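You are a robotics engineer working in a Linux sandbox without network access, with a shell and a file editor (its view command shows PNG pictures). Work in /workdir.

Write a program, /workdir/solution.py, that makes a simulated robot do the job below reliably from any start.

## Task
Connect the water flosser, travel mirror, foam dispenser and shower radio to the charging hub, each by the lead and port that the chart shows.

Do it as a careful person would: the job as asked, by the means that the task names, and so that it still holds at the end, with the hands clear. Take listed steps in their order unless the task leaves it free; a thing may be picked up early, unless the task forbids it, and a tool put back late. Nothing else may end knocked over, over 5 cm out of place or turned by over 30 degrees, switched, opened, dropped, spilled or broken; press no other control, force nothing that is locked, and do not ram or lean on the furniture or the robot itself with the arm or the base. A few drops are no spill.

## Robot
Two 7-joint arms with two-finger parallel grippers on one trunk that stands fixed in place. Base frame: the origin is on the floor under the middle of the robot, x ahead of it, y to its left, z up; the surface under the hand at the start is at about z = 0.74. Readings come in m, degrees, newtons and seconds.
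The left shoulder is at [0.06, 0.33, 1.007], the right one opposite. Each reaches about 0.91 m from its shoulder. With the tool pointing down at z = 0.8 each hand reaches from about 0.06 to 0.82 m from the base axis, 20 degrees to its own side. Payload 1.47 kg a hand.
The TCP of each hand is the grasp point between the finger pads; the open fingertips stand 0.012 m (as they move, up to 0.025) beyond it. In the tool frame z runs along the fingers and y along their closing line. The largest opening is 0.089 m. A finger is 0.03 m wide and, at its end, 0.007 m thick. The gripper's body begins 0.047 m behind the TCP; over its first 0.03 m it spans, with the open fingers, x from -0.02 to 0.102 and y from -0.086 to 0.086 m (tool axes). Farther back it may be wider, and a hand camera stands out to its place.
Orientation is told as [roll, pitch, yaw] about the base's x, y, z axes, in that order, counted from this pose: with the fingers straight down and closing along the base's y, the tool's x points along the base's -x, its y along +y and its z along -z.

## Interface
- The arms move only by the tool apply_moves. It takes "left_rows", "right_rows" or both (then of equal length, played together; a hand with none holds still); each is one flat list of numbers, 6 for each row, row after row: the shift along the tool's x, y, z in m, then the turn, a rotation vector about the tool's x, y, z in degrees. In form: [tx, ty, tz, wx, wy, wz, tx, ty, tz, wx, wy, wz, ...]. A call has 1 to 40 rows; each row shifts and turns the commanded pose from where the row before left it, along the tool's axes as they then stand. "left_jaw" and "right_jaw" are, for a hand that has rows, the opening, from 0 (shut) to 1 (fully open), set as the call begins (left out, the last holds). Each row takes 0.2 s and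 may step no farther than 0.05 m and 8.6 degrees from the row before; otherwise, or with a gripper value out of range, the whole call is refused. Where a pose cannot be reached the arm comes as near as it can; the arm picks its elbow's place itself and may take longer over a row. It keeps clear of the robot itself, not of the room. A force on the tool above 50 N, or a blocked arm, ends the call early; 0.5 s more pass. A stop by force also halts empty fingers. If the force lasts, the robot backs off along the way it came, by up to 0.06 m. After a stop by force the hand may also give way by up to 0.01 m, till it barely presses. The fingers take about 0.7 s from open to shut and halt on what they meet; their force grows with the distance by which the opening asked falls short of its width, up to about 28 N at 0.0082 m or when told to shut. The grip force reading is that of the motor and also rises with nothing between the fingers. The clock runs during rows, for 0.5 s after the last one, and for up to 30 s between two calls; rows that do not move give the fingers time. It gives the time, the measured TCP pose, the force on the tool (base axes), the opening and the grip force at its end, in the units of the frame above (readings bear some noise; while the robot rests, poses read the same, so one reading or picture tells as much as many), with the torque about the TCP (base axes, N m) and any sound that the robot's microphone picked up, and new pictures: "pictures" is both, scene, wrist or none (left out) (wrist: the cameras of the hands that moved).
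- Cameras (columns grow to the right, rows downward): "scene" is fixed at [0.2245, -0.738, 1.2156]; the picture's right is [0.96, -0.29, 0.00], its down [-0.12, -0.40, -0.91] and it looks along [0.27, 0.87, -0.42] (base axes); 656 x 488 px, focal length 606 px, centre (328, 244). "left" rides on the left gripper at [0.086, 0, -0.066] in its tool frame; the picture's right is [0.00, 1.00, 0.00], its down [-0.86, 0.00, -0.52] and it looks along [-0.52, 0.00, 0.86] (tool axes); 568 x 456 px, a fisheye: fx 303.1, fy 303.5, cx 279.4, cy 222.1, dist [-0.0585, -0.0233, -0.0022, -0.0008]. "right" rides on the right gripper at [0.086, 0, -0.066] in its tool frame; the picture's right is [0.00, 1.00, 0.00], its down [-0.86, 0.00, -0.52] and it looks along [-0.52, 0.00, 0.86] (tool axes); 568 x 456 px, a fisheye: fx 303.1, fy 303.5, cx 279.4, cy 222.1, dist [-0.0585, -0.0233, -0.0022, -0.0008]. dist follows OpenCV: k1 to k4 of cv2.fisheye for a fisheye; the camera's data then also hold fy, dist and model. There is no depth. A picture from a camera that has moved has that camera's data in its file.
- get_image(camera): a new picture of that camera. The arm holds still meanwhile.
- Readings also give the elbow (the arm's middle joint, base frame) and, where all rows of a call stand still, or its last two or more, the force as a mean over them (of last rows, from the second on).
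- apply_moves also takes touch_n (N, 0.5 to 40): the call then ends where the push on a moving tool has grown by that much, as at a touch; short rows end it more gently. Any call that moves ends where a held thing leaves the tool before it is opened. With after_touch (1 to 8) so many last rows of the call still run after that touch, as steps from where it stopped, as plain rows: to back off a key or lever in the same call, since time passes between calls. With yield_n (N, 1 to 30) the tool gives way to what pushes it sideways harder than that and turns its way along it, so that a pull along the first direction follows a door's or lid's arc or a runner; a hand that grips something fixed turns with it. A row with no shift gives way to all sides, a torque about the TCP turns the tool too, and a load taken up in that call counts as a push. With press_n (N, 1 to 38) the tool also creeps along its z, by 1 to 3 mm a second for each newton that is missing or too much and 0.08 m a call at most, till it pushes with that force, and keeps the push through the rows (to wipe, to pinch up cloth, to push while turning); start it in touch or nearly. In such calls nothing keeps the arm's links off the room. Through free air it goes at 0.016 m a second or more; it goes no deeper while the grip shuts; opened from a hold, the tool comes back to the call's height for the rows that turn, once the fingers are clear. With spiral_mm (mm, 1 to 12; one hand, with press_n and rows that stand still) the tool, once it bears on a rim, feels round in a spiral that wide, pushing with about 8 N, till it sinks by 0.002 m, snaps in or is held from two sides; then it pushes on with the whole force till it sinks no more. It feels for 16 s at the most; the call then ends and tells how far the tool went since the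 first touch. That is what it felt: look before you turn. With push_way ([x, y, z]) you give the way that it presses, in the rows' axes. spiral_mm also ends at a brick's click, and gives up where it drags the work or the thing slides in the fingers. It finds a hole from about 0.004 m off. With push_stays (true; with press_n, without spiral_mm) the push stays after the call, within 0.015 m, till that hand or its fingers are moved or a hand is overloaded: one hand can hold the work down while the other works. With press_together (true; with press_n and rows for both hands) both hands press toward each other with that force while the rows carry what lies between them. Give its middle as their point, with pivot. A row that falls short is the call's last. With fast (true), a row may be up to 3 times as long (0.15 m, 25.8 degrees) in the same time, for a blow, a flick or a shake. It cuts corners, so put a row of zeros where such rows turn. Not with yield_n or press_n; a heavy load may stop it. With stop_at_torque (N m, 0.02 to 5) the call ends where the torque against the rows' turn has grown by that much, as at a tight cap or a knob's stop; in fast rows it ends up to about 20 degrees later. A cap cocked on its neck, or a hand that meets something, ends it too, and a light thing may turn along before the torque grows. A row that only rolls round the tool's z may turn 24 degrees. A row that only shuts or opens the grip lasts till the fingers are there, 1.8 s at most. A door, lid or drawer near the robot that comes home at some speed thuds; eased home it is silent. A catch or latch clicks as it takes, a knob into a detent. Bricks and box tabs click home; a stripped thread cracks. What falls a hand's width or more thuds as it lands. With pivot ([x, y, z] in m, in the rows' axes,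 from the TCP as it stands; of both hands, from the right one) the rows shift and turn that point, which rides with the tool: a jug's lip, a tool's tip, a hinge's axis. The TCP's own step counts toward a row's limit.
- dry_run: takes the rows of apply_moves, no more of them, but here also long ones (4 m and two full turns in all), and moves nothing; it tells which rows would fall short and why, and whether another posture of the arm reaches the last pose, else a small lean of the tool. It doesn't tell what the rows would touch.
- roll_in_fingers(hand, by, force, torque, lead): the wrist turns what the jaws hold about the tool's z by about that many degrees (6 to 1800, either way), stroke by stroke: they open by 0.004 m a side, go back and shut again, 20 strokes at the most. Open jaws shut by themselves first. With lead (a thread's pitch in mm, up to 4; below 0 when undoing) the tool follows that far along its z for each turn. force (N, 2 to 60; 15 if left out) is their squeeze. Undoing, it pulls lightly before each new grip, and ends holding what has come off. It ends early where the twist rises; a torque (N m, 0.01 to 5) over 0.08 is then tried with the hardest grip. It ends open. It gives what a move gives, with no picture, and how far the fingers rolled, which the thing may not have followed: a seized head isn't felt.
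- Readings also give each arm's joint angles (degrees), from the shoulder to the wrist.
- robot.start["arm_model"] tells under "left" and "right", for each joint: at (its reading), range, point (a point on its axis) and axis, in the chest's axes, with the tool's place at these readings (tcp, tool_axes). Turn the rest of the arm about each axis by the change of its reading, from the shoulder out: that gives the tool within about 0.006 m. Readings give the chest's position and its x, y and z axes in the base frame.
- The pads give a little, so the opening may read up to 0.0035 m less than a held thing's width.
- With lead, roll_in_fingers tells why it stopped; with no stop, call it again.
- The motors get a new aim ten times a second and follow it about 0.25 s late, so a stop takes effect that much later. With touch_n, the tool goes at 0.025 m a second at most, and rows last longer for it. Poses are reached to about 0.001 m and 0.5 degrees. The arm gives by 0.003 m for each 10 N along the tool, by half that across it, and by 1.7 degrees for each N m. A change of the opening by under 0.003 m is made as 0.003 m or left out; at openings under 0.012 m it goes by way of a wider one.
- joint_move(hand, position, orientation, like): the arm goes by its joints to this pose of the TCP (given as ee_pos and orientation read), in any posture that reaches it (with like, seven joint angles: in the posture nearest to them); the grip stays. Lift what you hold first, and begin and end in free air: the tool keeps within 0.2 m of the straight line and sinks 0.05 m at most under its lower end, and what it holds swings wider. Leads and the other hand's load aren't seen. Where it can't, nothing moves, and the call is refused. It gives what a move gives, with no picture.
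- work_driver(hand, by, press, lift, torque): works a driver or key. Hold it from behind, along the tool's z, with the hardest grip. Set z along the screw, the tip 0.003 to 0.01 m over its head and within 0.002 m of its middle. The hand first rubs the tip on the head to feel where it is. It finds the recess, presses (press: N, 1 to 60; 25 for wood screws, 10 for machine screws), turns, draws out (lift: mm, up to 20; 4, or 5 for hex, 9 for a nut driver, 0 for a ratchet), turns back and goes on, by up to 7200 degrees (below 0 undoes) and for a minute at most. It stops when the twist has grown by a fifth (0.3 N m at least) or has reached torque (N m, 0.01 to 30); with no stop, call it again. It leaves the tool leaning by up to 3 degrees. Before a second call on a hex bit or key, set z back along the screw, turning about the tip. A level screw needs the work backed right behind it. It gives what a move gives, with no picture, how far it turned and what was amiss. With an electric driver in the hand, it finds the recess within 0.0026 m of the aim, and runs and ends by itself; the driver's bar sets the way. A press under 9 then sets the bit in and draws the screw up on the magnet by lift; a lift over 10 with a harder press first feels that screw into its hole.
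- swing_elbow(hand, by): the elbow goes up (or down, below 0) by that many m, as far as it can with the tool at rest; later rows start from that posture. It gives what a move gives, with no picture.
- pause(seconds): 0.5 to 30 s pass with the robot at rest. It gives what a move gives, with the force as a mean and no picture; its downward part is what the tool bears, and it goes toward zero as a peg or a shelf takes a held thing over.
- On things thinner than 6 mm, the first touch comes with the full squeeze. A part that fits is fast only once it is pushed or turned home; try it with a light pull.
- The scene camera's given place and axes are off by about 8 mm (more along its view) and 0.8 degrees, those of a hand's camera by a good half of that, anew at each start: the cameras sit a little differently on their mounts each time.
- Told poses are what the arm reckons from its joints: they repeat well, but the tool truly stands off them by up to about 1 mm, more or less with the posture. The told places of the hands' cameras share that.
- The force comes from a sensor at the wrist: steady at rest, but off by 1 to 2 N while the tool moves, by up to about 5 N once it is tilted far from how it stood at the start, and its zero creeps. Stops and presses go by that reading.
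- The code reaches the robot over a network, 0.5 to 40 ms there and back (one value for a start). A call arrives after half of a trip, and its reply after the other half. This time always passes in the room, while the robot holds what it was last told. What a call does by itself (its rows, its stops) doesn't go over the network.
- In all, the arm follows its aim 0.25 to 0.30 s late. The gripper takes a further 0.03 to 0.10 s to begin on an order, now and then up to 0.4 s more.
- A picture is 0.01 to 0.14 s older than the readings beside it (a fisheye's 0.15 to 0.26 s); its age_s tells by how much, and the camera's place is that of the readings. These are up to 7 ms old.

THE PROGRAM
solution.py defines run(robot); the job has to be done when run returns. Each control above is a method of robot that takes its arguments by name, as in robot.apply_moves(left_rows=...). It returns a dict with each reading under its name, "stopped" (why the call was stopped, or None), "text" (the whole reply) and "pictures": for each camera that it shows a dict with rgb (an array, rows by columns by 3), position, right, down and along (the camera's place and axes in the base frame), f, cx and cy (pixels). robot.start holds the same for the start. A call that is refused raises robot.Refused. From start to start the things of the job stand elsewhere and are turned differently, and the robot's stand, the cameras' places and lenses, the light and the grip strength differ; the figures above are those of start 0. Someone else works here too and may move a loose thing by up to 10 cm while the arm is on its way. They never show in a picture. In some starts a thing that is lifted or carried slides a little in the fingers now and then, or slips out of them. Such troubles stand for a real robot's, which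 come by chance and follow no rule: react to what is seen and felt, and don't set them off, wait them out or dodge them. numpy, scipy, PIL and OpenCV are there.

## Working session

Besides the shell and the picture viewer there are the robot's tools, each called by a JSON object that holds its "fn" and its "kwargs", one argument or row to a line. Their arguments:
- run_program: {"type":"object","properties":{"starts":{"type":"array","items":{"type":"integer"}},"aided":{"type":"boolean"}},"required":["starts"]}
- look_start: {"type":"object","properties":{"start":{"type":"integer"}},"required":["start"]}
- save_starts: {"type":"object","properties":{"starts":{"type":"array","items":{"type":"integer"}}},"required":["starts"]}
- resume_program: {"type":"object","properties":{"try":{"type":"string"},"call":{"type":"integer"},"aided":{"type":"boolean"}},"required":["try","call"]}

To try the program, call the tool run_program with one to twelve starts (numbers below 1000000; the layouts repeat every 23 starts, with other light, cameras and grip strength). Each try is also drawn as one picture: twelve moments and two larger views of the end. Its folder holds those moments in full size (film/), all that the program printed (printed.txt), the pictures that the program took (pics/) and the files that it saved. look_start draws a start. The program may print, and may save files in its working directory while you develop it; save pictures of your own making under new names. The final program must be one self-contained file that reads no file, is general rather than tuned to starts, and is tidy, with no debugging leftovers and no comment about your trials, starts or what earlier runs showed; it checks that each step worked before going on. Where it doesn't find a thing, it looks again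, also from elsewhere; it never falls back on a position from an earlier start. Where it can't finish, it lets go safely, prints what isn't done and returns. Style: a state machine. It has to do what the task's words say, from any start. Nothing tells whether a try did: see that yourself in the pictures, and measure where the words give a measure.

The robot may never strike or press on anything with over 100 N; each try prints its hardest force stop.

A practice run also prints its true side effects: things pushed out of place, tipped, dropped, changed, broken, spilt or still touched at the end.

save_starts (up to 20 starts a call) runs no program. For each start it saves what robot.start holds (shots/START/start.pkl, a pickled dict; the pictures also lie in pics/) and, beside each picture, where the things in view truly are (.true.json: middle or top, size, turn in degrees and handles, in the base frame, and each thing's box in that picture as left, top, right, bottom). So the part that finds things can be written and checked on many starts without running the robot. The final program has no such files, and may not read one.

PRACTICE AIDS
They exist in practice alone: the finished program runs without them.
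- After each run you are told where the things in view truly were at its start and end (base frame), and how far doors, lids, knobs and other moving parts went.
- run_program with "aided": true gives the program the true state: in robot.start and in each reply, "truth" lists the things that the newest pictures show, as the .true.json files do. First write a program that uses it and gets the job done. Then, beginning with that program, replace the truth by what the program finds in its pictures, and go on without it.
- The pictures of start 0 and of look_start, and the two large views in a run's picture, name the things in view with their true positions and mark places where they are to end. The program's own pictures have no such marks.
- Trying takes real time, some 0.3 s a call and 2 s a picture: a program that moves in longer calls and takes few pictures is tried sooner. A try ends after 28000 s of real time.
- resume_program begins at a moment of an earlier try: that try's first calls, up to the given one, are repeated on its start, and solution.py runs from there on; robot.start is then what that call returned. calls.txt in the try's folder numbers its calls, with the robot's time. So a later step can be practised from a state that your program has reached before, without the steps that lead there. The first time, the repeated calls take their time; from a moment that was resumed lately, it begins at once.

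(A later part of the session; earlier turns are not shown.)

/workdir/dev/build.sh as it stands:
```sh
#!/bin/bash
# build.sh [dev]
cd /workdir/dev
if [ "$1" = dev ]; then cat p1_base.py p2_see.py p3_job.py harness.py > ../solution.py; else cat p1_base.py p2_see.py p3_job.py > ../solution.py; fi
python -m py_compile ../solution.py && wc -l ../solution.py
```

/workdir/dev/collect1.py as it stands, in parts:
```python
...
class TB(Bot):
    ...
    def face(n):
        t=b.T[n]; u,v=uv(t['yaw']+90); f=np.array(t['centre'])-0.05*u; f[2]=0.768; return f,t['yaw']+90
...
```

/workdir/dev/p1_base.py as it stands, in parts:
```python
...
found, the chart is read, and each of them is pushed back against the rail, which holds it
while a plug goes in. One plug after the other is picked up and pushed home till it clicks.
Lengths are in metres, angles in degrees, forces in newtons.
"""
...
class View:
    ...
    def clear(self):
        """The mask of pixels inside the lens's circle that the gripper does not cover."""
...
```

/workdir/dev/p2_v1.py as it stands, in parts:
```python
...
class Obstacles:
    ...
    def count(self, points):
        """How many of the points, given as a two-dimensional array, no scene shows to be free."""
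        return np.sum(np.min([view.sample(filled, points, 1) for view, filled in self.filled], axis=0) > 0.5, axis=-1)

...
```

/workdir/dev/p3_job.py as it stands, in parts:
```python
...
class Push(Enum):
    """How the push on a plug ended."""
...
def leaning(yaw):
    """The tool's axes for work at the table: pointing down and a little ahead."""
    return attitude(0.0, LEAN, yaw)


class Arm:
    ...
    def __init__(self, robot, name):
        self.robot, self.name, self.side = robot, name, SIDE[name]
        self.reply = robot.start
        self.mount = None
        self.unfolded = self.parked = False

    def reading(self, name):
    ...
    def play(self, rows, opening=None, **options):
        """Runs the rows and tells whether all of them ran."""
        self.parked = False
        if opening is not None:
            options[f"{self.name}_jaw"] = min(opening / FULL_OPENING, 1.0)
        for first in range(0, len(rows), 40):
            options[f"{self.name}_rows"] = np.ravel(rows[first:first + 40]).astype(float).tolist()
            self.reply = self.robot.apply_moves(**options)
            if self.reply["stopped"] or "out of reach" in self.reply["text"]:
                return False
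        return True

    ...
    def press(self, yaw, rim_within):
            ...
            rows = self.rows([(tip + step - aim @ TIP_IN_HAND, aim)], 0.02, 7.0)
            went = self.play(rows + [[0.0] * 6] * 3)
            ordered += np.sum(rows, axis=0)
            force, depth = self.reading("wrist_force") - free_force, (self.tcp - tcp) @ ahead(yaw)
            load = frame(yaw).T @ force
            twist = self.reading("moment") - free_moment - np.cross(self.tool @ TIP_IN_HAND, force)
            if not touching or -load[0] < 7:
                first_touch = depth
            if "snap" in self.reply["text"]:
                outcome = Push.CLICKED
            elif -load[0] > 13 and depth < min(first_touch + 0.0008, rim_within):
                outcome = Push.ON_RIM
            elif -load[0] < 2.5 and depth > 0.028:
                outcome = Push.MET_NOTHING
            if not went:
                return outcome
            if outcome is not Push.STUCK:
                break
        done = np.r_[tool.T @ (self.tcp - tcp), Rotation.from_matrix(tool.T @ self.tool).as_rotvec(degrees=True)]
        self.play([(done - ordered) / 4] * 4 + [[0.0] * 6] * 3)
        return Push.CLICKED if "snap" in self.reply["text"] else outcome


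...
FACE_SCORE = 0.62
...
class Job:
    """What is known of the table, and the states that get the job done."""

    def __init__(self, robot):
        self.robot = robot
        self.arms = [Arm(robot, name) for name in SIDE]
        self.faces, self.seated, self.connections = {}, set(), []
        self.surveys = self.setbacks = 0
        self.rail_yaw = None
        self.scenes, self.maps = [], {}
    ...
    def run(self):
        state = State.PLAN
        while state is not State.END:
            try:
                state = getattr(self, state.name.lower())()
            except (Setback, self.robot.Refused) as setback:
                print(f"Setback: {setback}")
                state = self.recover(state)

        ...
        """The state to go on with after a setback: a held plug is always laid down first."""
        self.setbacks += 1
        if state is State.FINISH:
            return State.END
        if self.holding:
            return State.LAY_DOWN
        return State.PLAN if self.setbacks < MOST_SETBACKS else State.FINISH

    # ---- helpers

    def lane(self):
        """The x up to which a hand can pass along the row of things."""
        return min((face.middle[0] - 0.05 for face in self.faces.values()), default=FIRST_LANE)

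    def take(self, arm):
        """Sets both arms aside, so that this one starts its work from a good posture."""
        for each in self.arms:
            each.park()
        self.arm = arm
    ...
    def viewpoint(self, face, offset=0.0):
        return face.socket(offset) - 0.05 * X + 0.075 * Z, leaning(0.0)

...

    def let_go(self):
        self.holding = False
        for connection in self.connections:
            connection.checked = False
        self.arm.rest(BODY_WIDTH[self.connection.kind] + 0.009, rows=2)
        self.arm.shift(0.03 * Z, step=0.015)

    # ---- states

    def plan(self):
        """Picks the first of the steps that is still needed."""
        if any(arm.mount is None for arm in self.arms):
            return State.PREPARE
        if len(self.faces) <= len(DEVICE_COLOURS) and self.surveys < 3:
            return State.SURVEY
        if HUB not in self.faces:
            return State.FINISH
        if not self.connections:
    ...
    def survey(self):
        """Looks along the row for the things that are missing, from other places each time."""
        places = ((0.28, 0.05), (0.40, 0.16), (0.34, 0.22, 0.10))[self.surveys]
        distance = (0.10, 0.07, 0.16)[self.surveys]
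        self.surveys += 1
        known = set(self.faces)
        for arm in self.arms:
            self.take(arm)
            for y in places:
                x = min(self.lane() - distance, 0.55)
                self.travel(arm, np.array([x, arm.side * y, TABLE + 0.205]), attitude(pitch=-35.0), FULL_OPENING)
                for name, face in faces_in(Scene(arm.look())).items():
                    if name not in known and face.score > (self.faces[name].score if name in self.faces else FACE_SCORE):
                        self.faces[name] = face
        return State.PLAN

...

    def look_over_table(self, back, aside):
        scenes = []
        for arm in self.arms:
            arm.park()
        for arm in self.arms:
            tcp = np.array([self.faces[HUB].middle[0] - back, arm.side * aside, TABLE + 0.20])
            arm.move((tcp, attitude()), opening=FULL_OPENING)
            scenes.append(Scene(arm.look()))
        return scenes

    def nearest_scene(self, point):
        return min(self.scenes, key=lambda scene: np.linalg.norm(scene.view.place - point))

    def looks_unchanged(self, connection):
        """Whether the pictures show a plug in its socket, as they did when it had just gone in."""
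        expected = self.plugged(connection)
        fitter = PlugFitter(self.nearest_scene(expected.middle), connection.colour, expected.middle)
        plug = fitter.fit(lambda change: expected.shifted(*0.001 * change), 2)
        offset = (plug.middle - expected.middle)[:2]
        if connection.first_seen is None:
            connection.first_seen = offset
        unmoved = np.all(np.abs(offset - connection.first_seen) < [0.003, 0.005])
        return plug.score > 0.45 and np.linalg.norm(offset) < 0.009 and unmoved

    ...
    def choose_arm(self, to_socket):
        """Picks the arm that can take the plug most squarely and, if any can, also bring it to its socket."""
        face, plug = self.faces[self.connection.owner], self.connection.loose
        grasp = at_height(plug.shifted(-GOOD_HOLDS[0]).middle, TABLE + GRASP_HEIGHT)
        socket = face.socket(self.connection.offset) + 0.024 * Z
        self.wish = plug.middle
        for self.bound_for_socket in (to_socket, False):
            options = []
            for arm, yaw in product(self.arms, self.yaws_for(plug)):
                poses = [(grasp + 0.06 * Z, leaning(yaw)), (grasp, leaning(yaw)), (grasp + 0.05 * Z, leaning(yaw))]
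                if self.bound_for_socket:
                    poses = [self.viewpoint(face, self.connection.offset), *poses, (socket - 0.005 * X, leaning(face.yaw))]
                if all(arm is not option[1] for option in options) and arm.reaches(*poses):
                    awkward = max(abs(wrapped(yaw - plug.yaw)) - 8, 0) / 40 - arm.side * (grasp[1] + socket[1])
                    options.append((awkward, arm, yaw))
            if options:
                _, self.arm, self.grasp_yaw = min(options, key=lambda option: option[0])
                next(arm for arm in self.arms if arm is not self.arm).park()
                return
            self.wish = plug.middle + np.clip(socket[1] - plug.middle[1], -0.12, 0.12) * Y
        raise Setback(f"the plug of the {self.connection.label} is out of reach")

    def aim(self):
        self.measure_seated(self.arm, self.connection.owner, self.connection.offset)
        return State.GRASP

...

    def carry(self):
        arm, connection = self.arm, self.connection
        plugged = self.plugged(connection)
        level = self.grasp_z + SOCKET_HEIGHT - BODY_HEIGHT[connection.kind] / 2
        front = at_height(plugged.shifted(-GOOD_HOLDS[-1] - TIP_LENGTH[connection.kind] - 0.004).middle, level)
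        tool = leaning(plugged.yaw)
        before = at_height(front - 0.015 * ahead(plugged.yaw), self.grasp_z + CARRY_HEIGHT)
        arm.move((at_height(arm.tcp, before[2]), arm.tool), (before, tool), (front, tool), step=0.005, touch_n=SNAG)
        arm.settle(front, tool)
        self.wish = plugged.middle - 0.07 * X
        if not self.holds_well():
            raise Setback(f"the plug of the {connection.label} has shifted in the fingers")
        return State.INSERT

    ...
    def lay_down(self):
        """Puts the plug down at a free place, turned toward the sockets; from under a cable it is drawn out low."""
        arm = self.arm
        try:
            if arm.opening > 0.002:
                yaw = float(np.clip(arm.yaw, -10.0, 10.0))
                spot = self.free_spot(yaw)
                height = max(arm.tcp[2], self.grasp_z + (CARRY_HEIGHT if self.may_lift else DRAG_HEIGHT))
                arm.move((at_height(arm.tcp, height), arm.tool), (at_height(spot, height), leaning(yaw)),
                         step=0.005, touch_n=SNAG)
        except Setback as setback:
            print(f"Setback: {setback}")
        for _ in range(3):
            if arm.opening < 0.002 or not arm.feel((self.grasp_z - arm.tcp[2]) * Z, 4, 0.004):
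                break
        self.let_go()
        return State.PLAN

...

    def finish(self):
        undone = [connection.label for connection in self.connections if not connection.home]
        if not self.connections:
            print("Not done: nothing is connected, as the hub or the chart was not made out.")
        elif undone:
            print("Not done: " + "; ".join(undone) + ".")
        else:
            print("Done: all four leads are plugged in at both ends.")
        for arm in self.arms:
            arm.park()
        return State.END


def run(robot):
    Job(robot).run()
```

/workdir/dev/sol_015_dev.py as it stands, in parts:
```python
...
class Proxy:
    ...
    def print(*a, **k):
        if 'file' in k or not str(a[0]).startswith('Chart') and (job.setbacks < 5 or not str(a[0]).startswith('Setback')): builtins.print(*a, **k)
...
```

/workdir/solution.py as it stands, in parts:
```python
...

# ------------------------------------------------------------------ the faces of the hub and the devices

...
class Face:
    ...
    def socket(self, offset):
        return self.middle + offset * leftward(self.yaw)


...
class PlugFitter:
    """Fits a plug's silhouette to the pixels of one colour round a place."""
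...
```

```bash
cd /workdir/dev; python - <<'EOF'
import re
def rep(a,b,n=1):
    global s
    assert s.count(a)>=1,a
    s=s.replace(a,b) if n==0 else s.replace(a,b,n)
s=open('p3_job.py').read()
rep('''                    if name not in known and face.score > (self.faces[name].score if name in self.faces else FACE_SCORE):
''','''                    to_beat = self.faces[name].score if name in self.faces else FACE_SCORE
                    if name not in known and face.score > to_beat:
''')
rep('''                    poses = [self.viewpoint(face, self.connection.offset), *poses, (socket - 0.005 * X, leaning(face.yaw))]
''','''                    poses = [self.viewpoint(face, self.connection.offset), *poses, (socket, leaning(face.yaw))]
''')
rep('socket = face.socket(self.connection.offset) + 0.024 * Z','socket = face.socket(self.connection.offset) + 0.024 * Z - 0.005 * X')
rep('''    def nearest_scene(self, point):
        return min(self.scenes, key=lambda scene: np.linalg.norm(scene.view.place - point))

''','')
rep('''        fitter = PlugFitter(self.nearest_scene(expected.middle), connection.colour, expected.middle)
''','''        nearest = min(self.scenes, key=lambda scene: np.linalg.norm(scene.view.place - expected.middle))
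        fitter = PlugFitter(nearest, connection.colour, expected.middle)
''')
rep('''    def look_over_table(self, back, aside):
''','''    def look_over_table(self, back, aside):
        """A scene from each hand's camera, from above the leads."""
''')
rep('''    def aim(self):
''','''    def aim(self):
        """Measures the socket's place with the hand that is to plug in, while it is still empty."""
''')
rep('''    def carry(self):
''','''    def carry(self):
        """Brings the plug over the other leads to just in front of its socket, and checks the hold again."""
''')
rep('''    def finish(self):
''','''    def finish(self):
        """Tells what is done and what is not, and takes both hands clear."""
''')
rep('''        except Setback as setback:
            print(f"Setback: {setback}")
        for _ in range(3):''','''        except (Setback, self.robot.Refused) as setback:
            print(f"Setback: {setback}")
        for _ in range(3):''')
a=s.index('    # ---- helpers'); b=s.index('\n\ndef run(robot):')
body=s[a:b].replace('    # ---- helpers\n\n','').replace('    # ---- states\n\n','')
M={re.match(r'    def (\w+)',m).group(1):m.rstrip('\n')+'\n' for m in re.split(r'(?m)^(?=    def )',body) if m.strip()}
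order=[('moving about','lane take arm_for travel viewpoint look_over_table'),
('the hub and the devices','measure face_behind measure_seated unseated'),
('the leads, and which plug comes next','ends other_end plugged looks_unchanged find_loose foreign covered future out_of_line in_the_way_of rank'),
('handling a plug','yaws_for choose_arm best_hold holds_well free_spot let_go after_push'),
('the states','plan prepare survey read_chart seat take_stock recheck aim grasp carry insert regrip lay_down finish')]
assert sorted(M)==sorted(' '.join(o[1] for o in order).split())
s=s[:a]+'\n'.join(f'    # ---- {t}\n\n'+'\n'.join(M[n] for n in ns.split()) for t,ns in order)+s[b:]
open('p3_job.py','w').write(s)
s=open('p1_base.py').read()
rep('''while a plug goes in. One plug after the other is picked up and pushed home till it clicks.
''','''while a plug goes in. One plug after the other is picked up and pushed home till it clicks;
a plug that another lead would come to lie on is first moved out of that lead's way.
''')
open('p1_base.py','w').write(s)
EOF
./build.sh; awk 'length>120{print FILENAME": "FNR": "length}' ../solution.py; sed -n '/---- handling a plug/,$p' p3_job.py
```

```text
1401 ../solution.py
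    # ---- handling a plug

    def yaws_for(self, plug):
        """Headings for the hand: the plug's own, then straighter ones; none swings the gripper into a thing."""
        room = self.faces[HUB].middle[0] + 0.015 - plug.shifted(-GOOD_HOLDS[0]).middle[0]
        own = wrapped(plug.yaw) if abs(wrapped(plug.yaw)) < 120 else wrapped(plug.yaw + 180)
        yaws = [*np.arange(own, 0.0, -8.0 * np.sign(own) or 1.0), 0.0]
        return [yaw for yaw in yaws if 0.086 * abs(ahead(yaw)[1]) + 0.012 < room or yaw == 0]

    def choose_arm(self, to_socket):
        """Picks the arm that can take the plug most squarely and, if any can, also bring it to its socket."""
        face, plug = self.faces[self.connection.owner], self.connection.loose
        grasp = at_height(plug.shifted(-GOOD_HOLDS[0]).middle, TABLE + GRASP_HEIGHT)
        socket = face.socket(self.connection.offset) + 0.024 * Z - 0.005 * X
        self.wish = plug.middle
        for self.bound_for_socket in (to_socket, False):
            options = []
            for arm, yaw in product(self.arms, self.yaws_for(plug)):
                poses = [(grasp + 0.06 * Z, leaning(yaw)), (grasp, leaning(yaw)), (grasp + 0.05 * Z, leaning(yaw))]
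                if self.bound_for_socket:
                    poses = [self.viewpoint(face, self.connection.offset), *poses, (socket, leaning(face.yaw))]
                if all(arm is not option[1] for option in options) and arm.reaches(*poses):
                    awkward = max(abs(wrapped(yaw - plug.yaw)) - 8, 0) / 40 - arm.side * (grasp[1] + socket[1])
                    options.append((awkward, arm, yaw))
            if options:
                _, self.arm, self.grasp_yaw = min(options, key=lambda option: option[0])
                next(arm for arm in self.arms if arm is not self.arm).park()
                return
            self.wish = plug.middle + np.clip(socket[1] - plug.middle[1], -0.12, 0.12) * Y
        raise Setback(f"the plug of the {self.connection.label} is out of reach")

    def best_hold(self, yaw, opening):
        """How far behind the plug's middle the fingers can come down clear of cables, and the place for that."""
        plug, colour = self.connection.loose, self.connection.colour
        holds = GOOD_HOLDS + DRAGGING_HOLDS
        places = [plug.middle - hold * ahead(yaw if hold in GOOD_HOLDS else plug.yaw) for hold in holds]
        met = taken_round(self.foreign(colour), places, yaw, FINGER_SPAN, (0.0, opening / 2 + 0.008))
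        met += taken_round(self.maps[colour], places, yaw, FINGER_SPAN, (opening / 2 - 0.003, opening / 2 + 0.008))
        met += [1000 * (place[0] > self.faces[HUB].middle[0] - FINGERS_AHEAD - 0.008) for place in places]
        met += [100 * sum(abs(hold - missed) < 0.012 for missed in self.connection.missed_holds) for hold in holds]
        choice = int(np.argmin(np.maximum(met, 2 * FEW_CELLS)))
        return holds[choice], at_height(places[choice], TABLE + GRASP_HEIGHT)

    def holds_well(self):
        """Whether the fingers hold the plug's body alone, and at the right place."""
        arm, kind = self.arm, self.connection.kind
        if abs(arm.opening - BODY_WIDTH[kind]) > 0.0018:
            return False
        height = TABLE + BODY_HEIGHT[kind] / 2 + arm.tcp[2] - self.grasp_z
        expected = Plug(kind, at_height(arm.tcp, height), arm.yaw).shifted(self.hold - 0.002)
        seen = PlugFitter(Scene(arm.look()), self.connection.colour, expected.middle).along(expected)
        return seen.score > 0.4 and np.linalg.norm(seen.middle - expected.middle) < 0.0055

    def free_spot(self, yaw):
        """A place for the TCP, in reach, at which the plug lies clear of the leads, as they are and will be."""
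        arm, connection = self.arm, self.connection
        steps = np.arange(-0.12, 0.121, 0.008)
        spots = at_height(self.wish, TABLE) + box(steps, steps, [0.0])
        distance = self.faces[HUB].middle[0] - spots[:, 0]
        spots = spots[(distance > 0.065) & (distance < 0.22)]
        tcps = spots - self.hold * ahead(yaw)
        now = self.foreign(connection.colour)
        later = np.any([now] + [self.future(colour, connection.colour) for colour in LEAD_COLOURS
                                if colour != connection.colour and not all(each.home for each in self.ends(colour))], 0)
        costs = np.linalg.norm(spots - self.wish, axis=1) + 3 * self.out_of_line(connection, spots)
        for cells in (now, later):
            costs += 0.0015 * np.minimum(taken_round(cells, spots, yaw, (-0.034, 0.040), (0.0, 0.028)), 80)
        if not self.may_lift:
            way = arm.tcp + np.linspace(0.0, 1.0, 11)[:, None, None] * (tcps - arm.tcp)
            met = taken_round(now, way, arm.yaw, FINGER_SPAN, (0.0, 0.016))
            sweeping = np.maximum.accumulate(np.clip((met - met[0]) / 20, 0, 1)).mean(0)
            costs += 6 * sweeping * np.linalg.norm((tcps - arm.tcp)[:, :2], axis=1)
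        for index in np.argsort(costs)[:40]:
            if arm.reaches((at_height(tcps[index], self.grasp_z), leaning(yaw))):
                return tcps[index]
        return arm.tcp

    def let_go(self):
        self.holding = False
        for connection in self.connections:
            connection.checked = False
        self.arm.rest(BODY_WIDTH[self.connection.kind] + 0.009, rows=2)
        self.arm.shift(0.03 * Z, step=0.015)

    def after_push(self, outcome):
        """Lets go of a plug that has clicked home; any other is drawn back, to be laid down and taken anew."""
        connection = self.connection
        if outcome is not Push.CLICKED:
            self.arm.shift(-0.025 * ahead(self.faces[connection.owner].yaw), step=0.003)
            raise Setback(f"the plug of the {connection.label} did not go home")
        connection.home, connection.first_seen = True, None
        self.let_go()
        return State.PLAN

    # ---- the states

    def plan(self):
        """Picks the first of the steps that is still needed."""
        if any(arm.mount is None for arm in self.arms):
            return State.PREPARE
        if len(self.faces) <= len(DEVICE_COLOURS) and self.surveys < 3:
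            return State.SURVEY
        if HUB not in self.faces:
            return State.FINISH
        if not self.connections:
            return State.READ_CHART
        return State.SEAT if self.unseated() else State.TAKE_STOCK

    def prepare(self):
        """Brings the arms into their working posture and calibrates their cameras."""
        for arm in sorted(self.arms, key=lambda each: abs(each.tcp[1]), reverse=self.setbacks % 2 == 0):
            arm.park()
        for arm in self.arms:
            if arm.mount is None:
                arm.calibrate()
        return State.PLAN

    def survey(self):
        """Looks along the row for the things that are missing, from other places each time."""
        places = ((0.28, 0.05), (0.40, 0.16), (0.34, 0.22, 0.10))[self.surveys]
        distance = (0.10, 0.07, 0.16)[self.surveys]
        self.surveys += 1
        known = set(self.faces)
        for arm in self.arms:
            self.take(arm)
            for y in places:
                x = min(self.lane() - distance, 0.55)
                self.travel(arm, np.array([x, arm.side * y, TABLE + 0.205]), attitude(pitch=-35.0), FULL_OPENING)
                for name, face in faces_in(Scene(arm.look())).items():
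                    to_beat = self.faces[name].score if name in self.faces else FACE_SCORE
                    if name not in known and face.score > to_beat:
                        self.faces[name] = face
        return State.PLAN

    def read_chart(self):
        """Reads from the chart behind the hub which lead joins which port and device."""
        hub = self.faces[HUB]
        arm = self.take(self.arm_for(hub.middle))
        for back, aside, z, pitch in ((0.12, 0.0, 1.0, -58.0), (0.14, 0.05, 1.08, -45.0), (0.14, -0.05, 1.08, -45.0)):
            self.travel(arm, at_height(hub.middle - back * X + aside * Y, z), attitude(pitch=pitch), FULL_OPENING)
            lines = chart_lines(arm.look(), hub)
            if lines:
                break
        else:
            raise Setback("the chart could not be read")
        for port, colour, device in lines:
            print(f"Chart: port {port}, {colour} lead, {device}")
            self.connections += [Connection(colour, "flat", HUB, PORT_OFFSETS[port], f"{colour} lead to port {port}"),
                                 Connection(colour, "round", device, 0.0, f"{colour} lead to the {device}")]
        return State.PLAN

    def seat(self):
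        """Pushes a thing back against the rail with two fingers, which also feel where its face is."""
        name = min(self.unseated(), key=[HUB, *DEVICE_COLOURS].index)
        arm = self.take(self.arm_for(self.faces[name].middle))
        face = self.faces[name] = self.measure(arm, name)[0]
        gap = (0.022, 0.012, 0.040)[self.setbacks % 3]
        start = face.middle - (FINGERS_AHEAD + gap) * X + (0.022 if name == HUB else 0.017) * Z
        arm.move((start + 0.04 * Z, leaning(0.0)), opening=0.062 if name == HUB else 0.049)
        arm.move((start, leaning(0.0)), step=0.005, touch_n=5)
        for _ in range(8):
            before = arm.tcp[0]
            if not arm.feel(0.15 * X, 15, 0.002):
                raise Setback(f"the {name} met no rail")
            if arm.tcp[0] < before + 0.0007:
                break
        face.middle[0] = arm.tcp[0] + FINGERS_AHEAD
        face.yaw = face.yaw if self.rail_yaw is None else self.rail_yaw
        arm.shift(-0.02 * X)
        seen = self.measure(arm, name)[0]
        if abs(seen.middle[0] - face.middle[0]) > 0.009:
            raise Setback(f"the {name} is not where the fingers felt it")
        if self.rail_yaw is None:
            self.rail_yaw = face.yaw = seen.yaw
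        face.middle[1] = seen.middle[1]
        self.seated.add(name)
        return State.PLAN

    def take_stock(self):
        """Checks the plugs that are in, and picks the next one to plug in or to move out of the way."""
        self.scenes = self.look_over_table(0.12, 0.22)
        possible = [each for each in self.connections if each.owner in self.faces]
        for self.connection in possible:
            if self.connection.home and not self.connection.checked and not self.looks_unchanged(self.connection):
                return State.RECHECK
        waiting = [each for each in possible if not each.home and each.tries < MOST_TRIES]
        if not waiting:
            return State.FINISH
        self.find_loose(self.scenes)
        for back, aside in ((0.22, 0.20), (0.12, 0.40), (0.22, 0.38)):
            if not any(each.loose for each in waiting):
                self.scenes += self.look_over_table(back, aside)
                self.find_loose(self.scenes[-2:])
        if not any(each.loose for each in waiting):
            for connection in waiting:
                connection.tries += 4
            raise Setback("no plug that is still needed is in sight")
        self.maps = lead_maps(self.scenes[-2:])
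        self.connection = min((each for each in waiting if each.loose), key=self.rank)
        in_the_way = self.in_the_way_of(self.connection)
        if in_the_way:
            self.connection = min(in_the_way, key=lambda each: each.moves)
            self.connection.moves += 1
        else:
            self.connection.tries += 1
        self.choose_arm(to_socket=not in_the_way)
        return State.AIM if self.bound_for_socket else State.GRASP

    def recheck(self):
        """Looks closely at a plug that may have come out of its socket, or moved along with it."""
        connection, known = self.connection, self.faces[self.connection.owner]
        connection.checked, connection.first_seen = True, None
        seen = self.face_behind(self.take(self.arm_for(known.socket(connection.offset))), connection)
        if seen is None:
            connection.home = False
        elif np.linalg.norm(seen.socket(connection.offset) - known.socket(connection.offset)) > 0.008:
            self.faces[connection.owner] = seen
            self.seated.discard(connection.owner)
        return State.PLAN

    def aim(self):
        """Measures the socket's place with the hand that is to plug in, while it is still empty."""
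        self.measure_seated(self.arm, self.connection.owner, self.connection.offset)
        return State.GRASP

    def grasp(self):
        """Takes the plug by its body; where a cable is in the way, by any part that it can be dragged by."""
        arm, connection, before = self.arm, self.connection, self.connection.loose
        above = at_height(before.shifted(-GOOD_HOLDS[0]).middle, TRAVEL_HEIGHT)
        self.travel(arm, above, leaning(self.grasp_yaw), BODY_WIDTH[before.kind] + FINGER_ROOM)
        scenes = [Scene(arm.look()), *self.scenes[-2:]]
        plug = PlugFitter(scenes[0], connection.colour, before.middle).on_table(before.middle, [connection.kind])
        if plug.score < 0.5 or np.linalg.norm(plug.middle - before.middle) > 0.015:
            raise Setback(f"the plug of the {connection.label} is not where it was")
        connection.loose = plug
        blank_out(scenes, connection.colour, plug)
        self.maps = lead_maps(scenes)
        skew = wrapped(self.grasp_yaw - plug.yaw)
        yaw = plug.yaw if abs(skew) < 4 else self.grasp_yaw
        opening = BODY_WIDTH[plug.kind] + FINGER_ROOM + 0.025 * abs(ahead(yaw - plug.yaw)[1])
        self.hold, place = self.best_hold(yaw, opening)

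        arm.move((place + 0.035 * Z, leaning(yaw)), opening=opening)
        arm.settle(place + 0.035 * Z, leaning(yaw))
        if not arm.feel(-0.029 * Z, 3, 0.004) and not arm.feel(-0.013 * Z, 3, 0.001):
            raise Setback("the fingers did not feel the table")
        arm.shift(0.0008 * Z)
        arm.rest(0.0, rows=3)
        self.grasp_z = arm.tcp[2]
        if arm.opening < 0.002:
            connection.missed_holds += (self.hold,)
            self.let_go()
            raise Setback(f"the fingers missed the {connection.label}")
        self.holding, self.may_lift, connection.missed_holds = True, False, ()
        arm.shift(DRAG_HEIGHT * Z)
        clear = self.hold in GOOD_HOLDS and self.grasp_z < place[2] + 0.003 and not self.covered(connection)
        self.may_lift = clear and abs(skew) < 90 and self.holds_well()
        return State.CARRY if self.may_lift and self.bound_for_socket else State.LAY_DOWN

    def carry(self):
        """Brings the plug over the other leads to just in front of its socket, and checks the hold again."""
        arm, connection = self.arm, self.connection
        plugged = self.plugged(connection)
        level = self.grasp_z + SOCKET_HEIGHT - BODY_HEIGHT[connection.kind] / 2
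        front = at_height(plugged.shifted(-GOOD_HOLDS[-1] - TIP_LENGTH[connection.kind] - 0.004).middle, level)
        tool = leaning(plugged.yaw)
        before = at_height(front - 0.015 * ahead(plugged.yaw), self.grasp_z + CARRY_HEIGHT)
        arm.move((at_height(arm.tcp, before[2]), arm.tool), (before, tool), (front, tool), step=0.005, touch_n=SNAG)
        arm.settle(front, tool)
        self.wish = plugged.middle - 0.07 * X
        if not self.holds_well():
            raise Setback(f"the plug of the {connection.label} has shifted in the fingers")
        return State.INSERT

    def insert(self):
        """Pushes the plug in till it clicks; where its tip meets the rim, the places round that are tried."""
        arm, yaw = self.arm, self.faces[self.connection.owner].yaw
        outcome, front = Push.ON_RIM, arm.tcp
        for probe in PROBES:
            if probe.any():
                arm.shift(-0.006 * ahead(yaw), step=0.003)
                arm.settle(front + frame(yaw) @ [0.0, *probe], leaning(yaw))
            outcome = arm.press(yaw, rim_within=0.016)
            if outcome is not Push.ON_RIM:
                break
        return State.REGRIP if outcome is Push.STUCK else self.after_push(outcome)

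    def regrip(self):
        """Takes a new hold, farther back, of a plug that has stuck part way in, and pushes on."""
        arm, width, plugged = self.arm, BODY_WIDTH[self.connection.kind], self.plugged(self.connection)
        for _ in range(3):
            arm.rest(width + 0.009, rows=2)
            arm.settle(plugged.shifted(-0.018).middle + 0.0225 * Z, leaning(plugged.yaw))
            arm.rest(0.0, rows=3)
            outcome = arm.press(plugged.yaw, rim_within=-np.inf) if arm.opening > width - 0.003 else Push.MET_NOTHING
            if outcome is not Push.STUCK:
                break
        return self.after_push(outcome)

    def lay_down(self):
        """Puts the plug down at a free place, turned toward the sockets; from under a cable it is drawn out low."""
        arm = self.arm
        try:
            if arm.opening > 0.002:
                yaw = float(np.clip(arm.yaw, -10.0, 10.0))
                spot = self.free_spot(yaw)
                height = max(arm.tcp[2], self.grasp_z + (CARRY_HEIGHT if self.may_lift else DRAG_HEIGHT))
                arm.move((at_height(arm.tcp, height), arm.tool), (at_height(spot, height), leaning(yaw)),
                         step=0.005, touch_n=SNAG)
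        except (Setback, self.robot.Refused) as setback:
            print(f"Setback: {setback}")
        for _ in range(3):
            if arm.opening < 0.002 or not arm.feel((self.grasp_z - arm.tcp[2]) * Z, 4, 0.004):
                break
        self.let_go()
        return State.PLAN

    def finish(self):
        """Tells what is done and what is not, and takes both hands clear."""
        undone = [connection.label for connection in self.connections if not connection.home]
        if not self.connections:
            print("Not done: nothing is connected, as the hub or the chart was not made out.")
        elif undone:
            print("Not done: " + "; ".join(undone) + ".")
        else:
            print("Done: all four leads are plugged in at both ends.")
        for arm in self.arms:
            arm.park()
        return State.END


def run(robot):
    Job(robot).run()
```

```bash
cd /workdir/dev; python - <<'EOF'
def rep(a,b,n=1):
    global s
    assert s.count(a)>=1,a
    s=s.replace(a,b) if n==0 else s.replace(a,b,n)
s=open('p3_job.py').read()
rep('''        self.unfolded = self.parked = False
''','''        self.unfolded = self.parked = self.heard_click = False
''')
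rep('''            self.reply = self.robot.apply_moves(**options)
''','''            self.reply = self.robot.apply_moves(**options)
            self.heard_click |= "snap" in self.reply["text"]
''')
rep('''            if "snap" in self.reply["text"]:
                outcome''','''            if self.heard_click:
                outcome''')
rep('''Push.CLICKED if "snap" in self.reply["text"] else outcome''','''Push.CLICKED if self.heard_click else outcome''')
rep('''        outcome, front = Push.ON_RIM, arm.tcp
''','''        outcome, front, arm.heard_click = Push.ON_RIM, arm.tcp, False
''')
open('p3_job.py','w').write(s)
EOF
./build.sh; cp ../solution.py sol_022_clean.py; grep -n "open(\|pickle\|truth\|import " ../solution.py
```

```text
1402 ../solution.py
9:from dataclasses import dataclass, replace
10:from enum import Enum, auto
11:from itertools import permutations, product
13:import cv2
14:import numpy as np
15:from scipy import ndimage
16:from scipy.optimize import least_squares
17:from scipy.spatial.transform import Rotation
```

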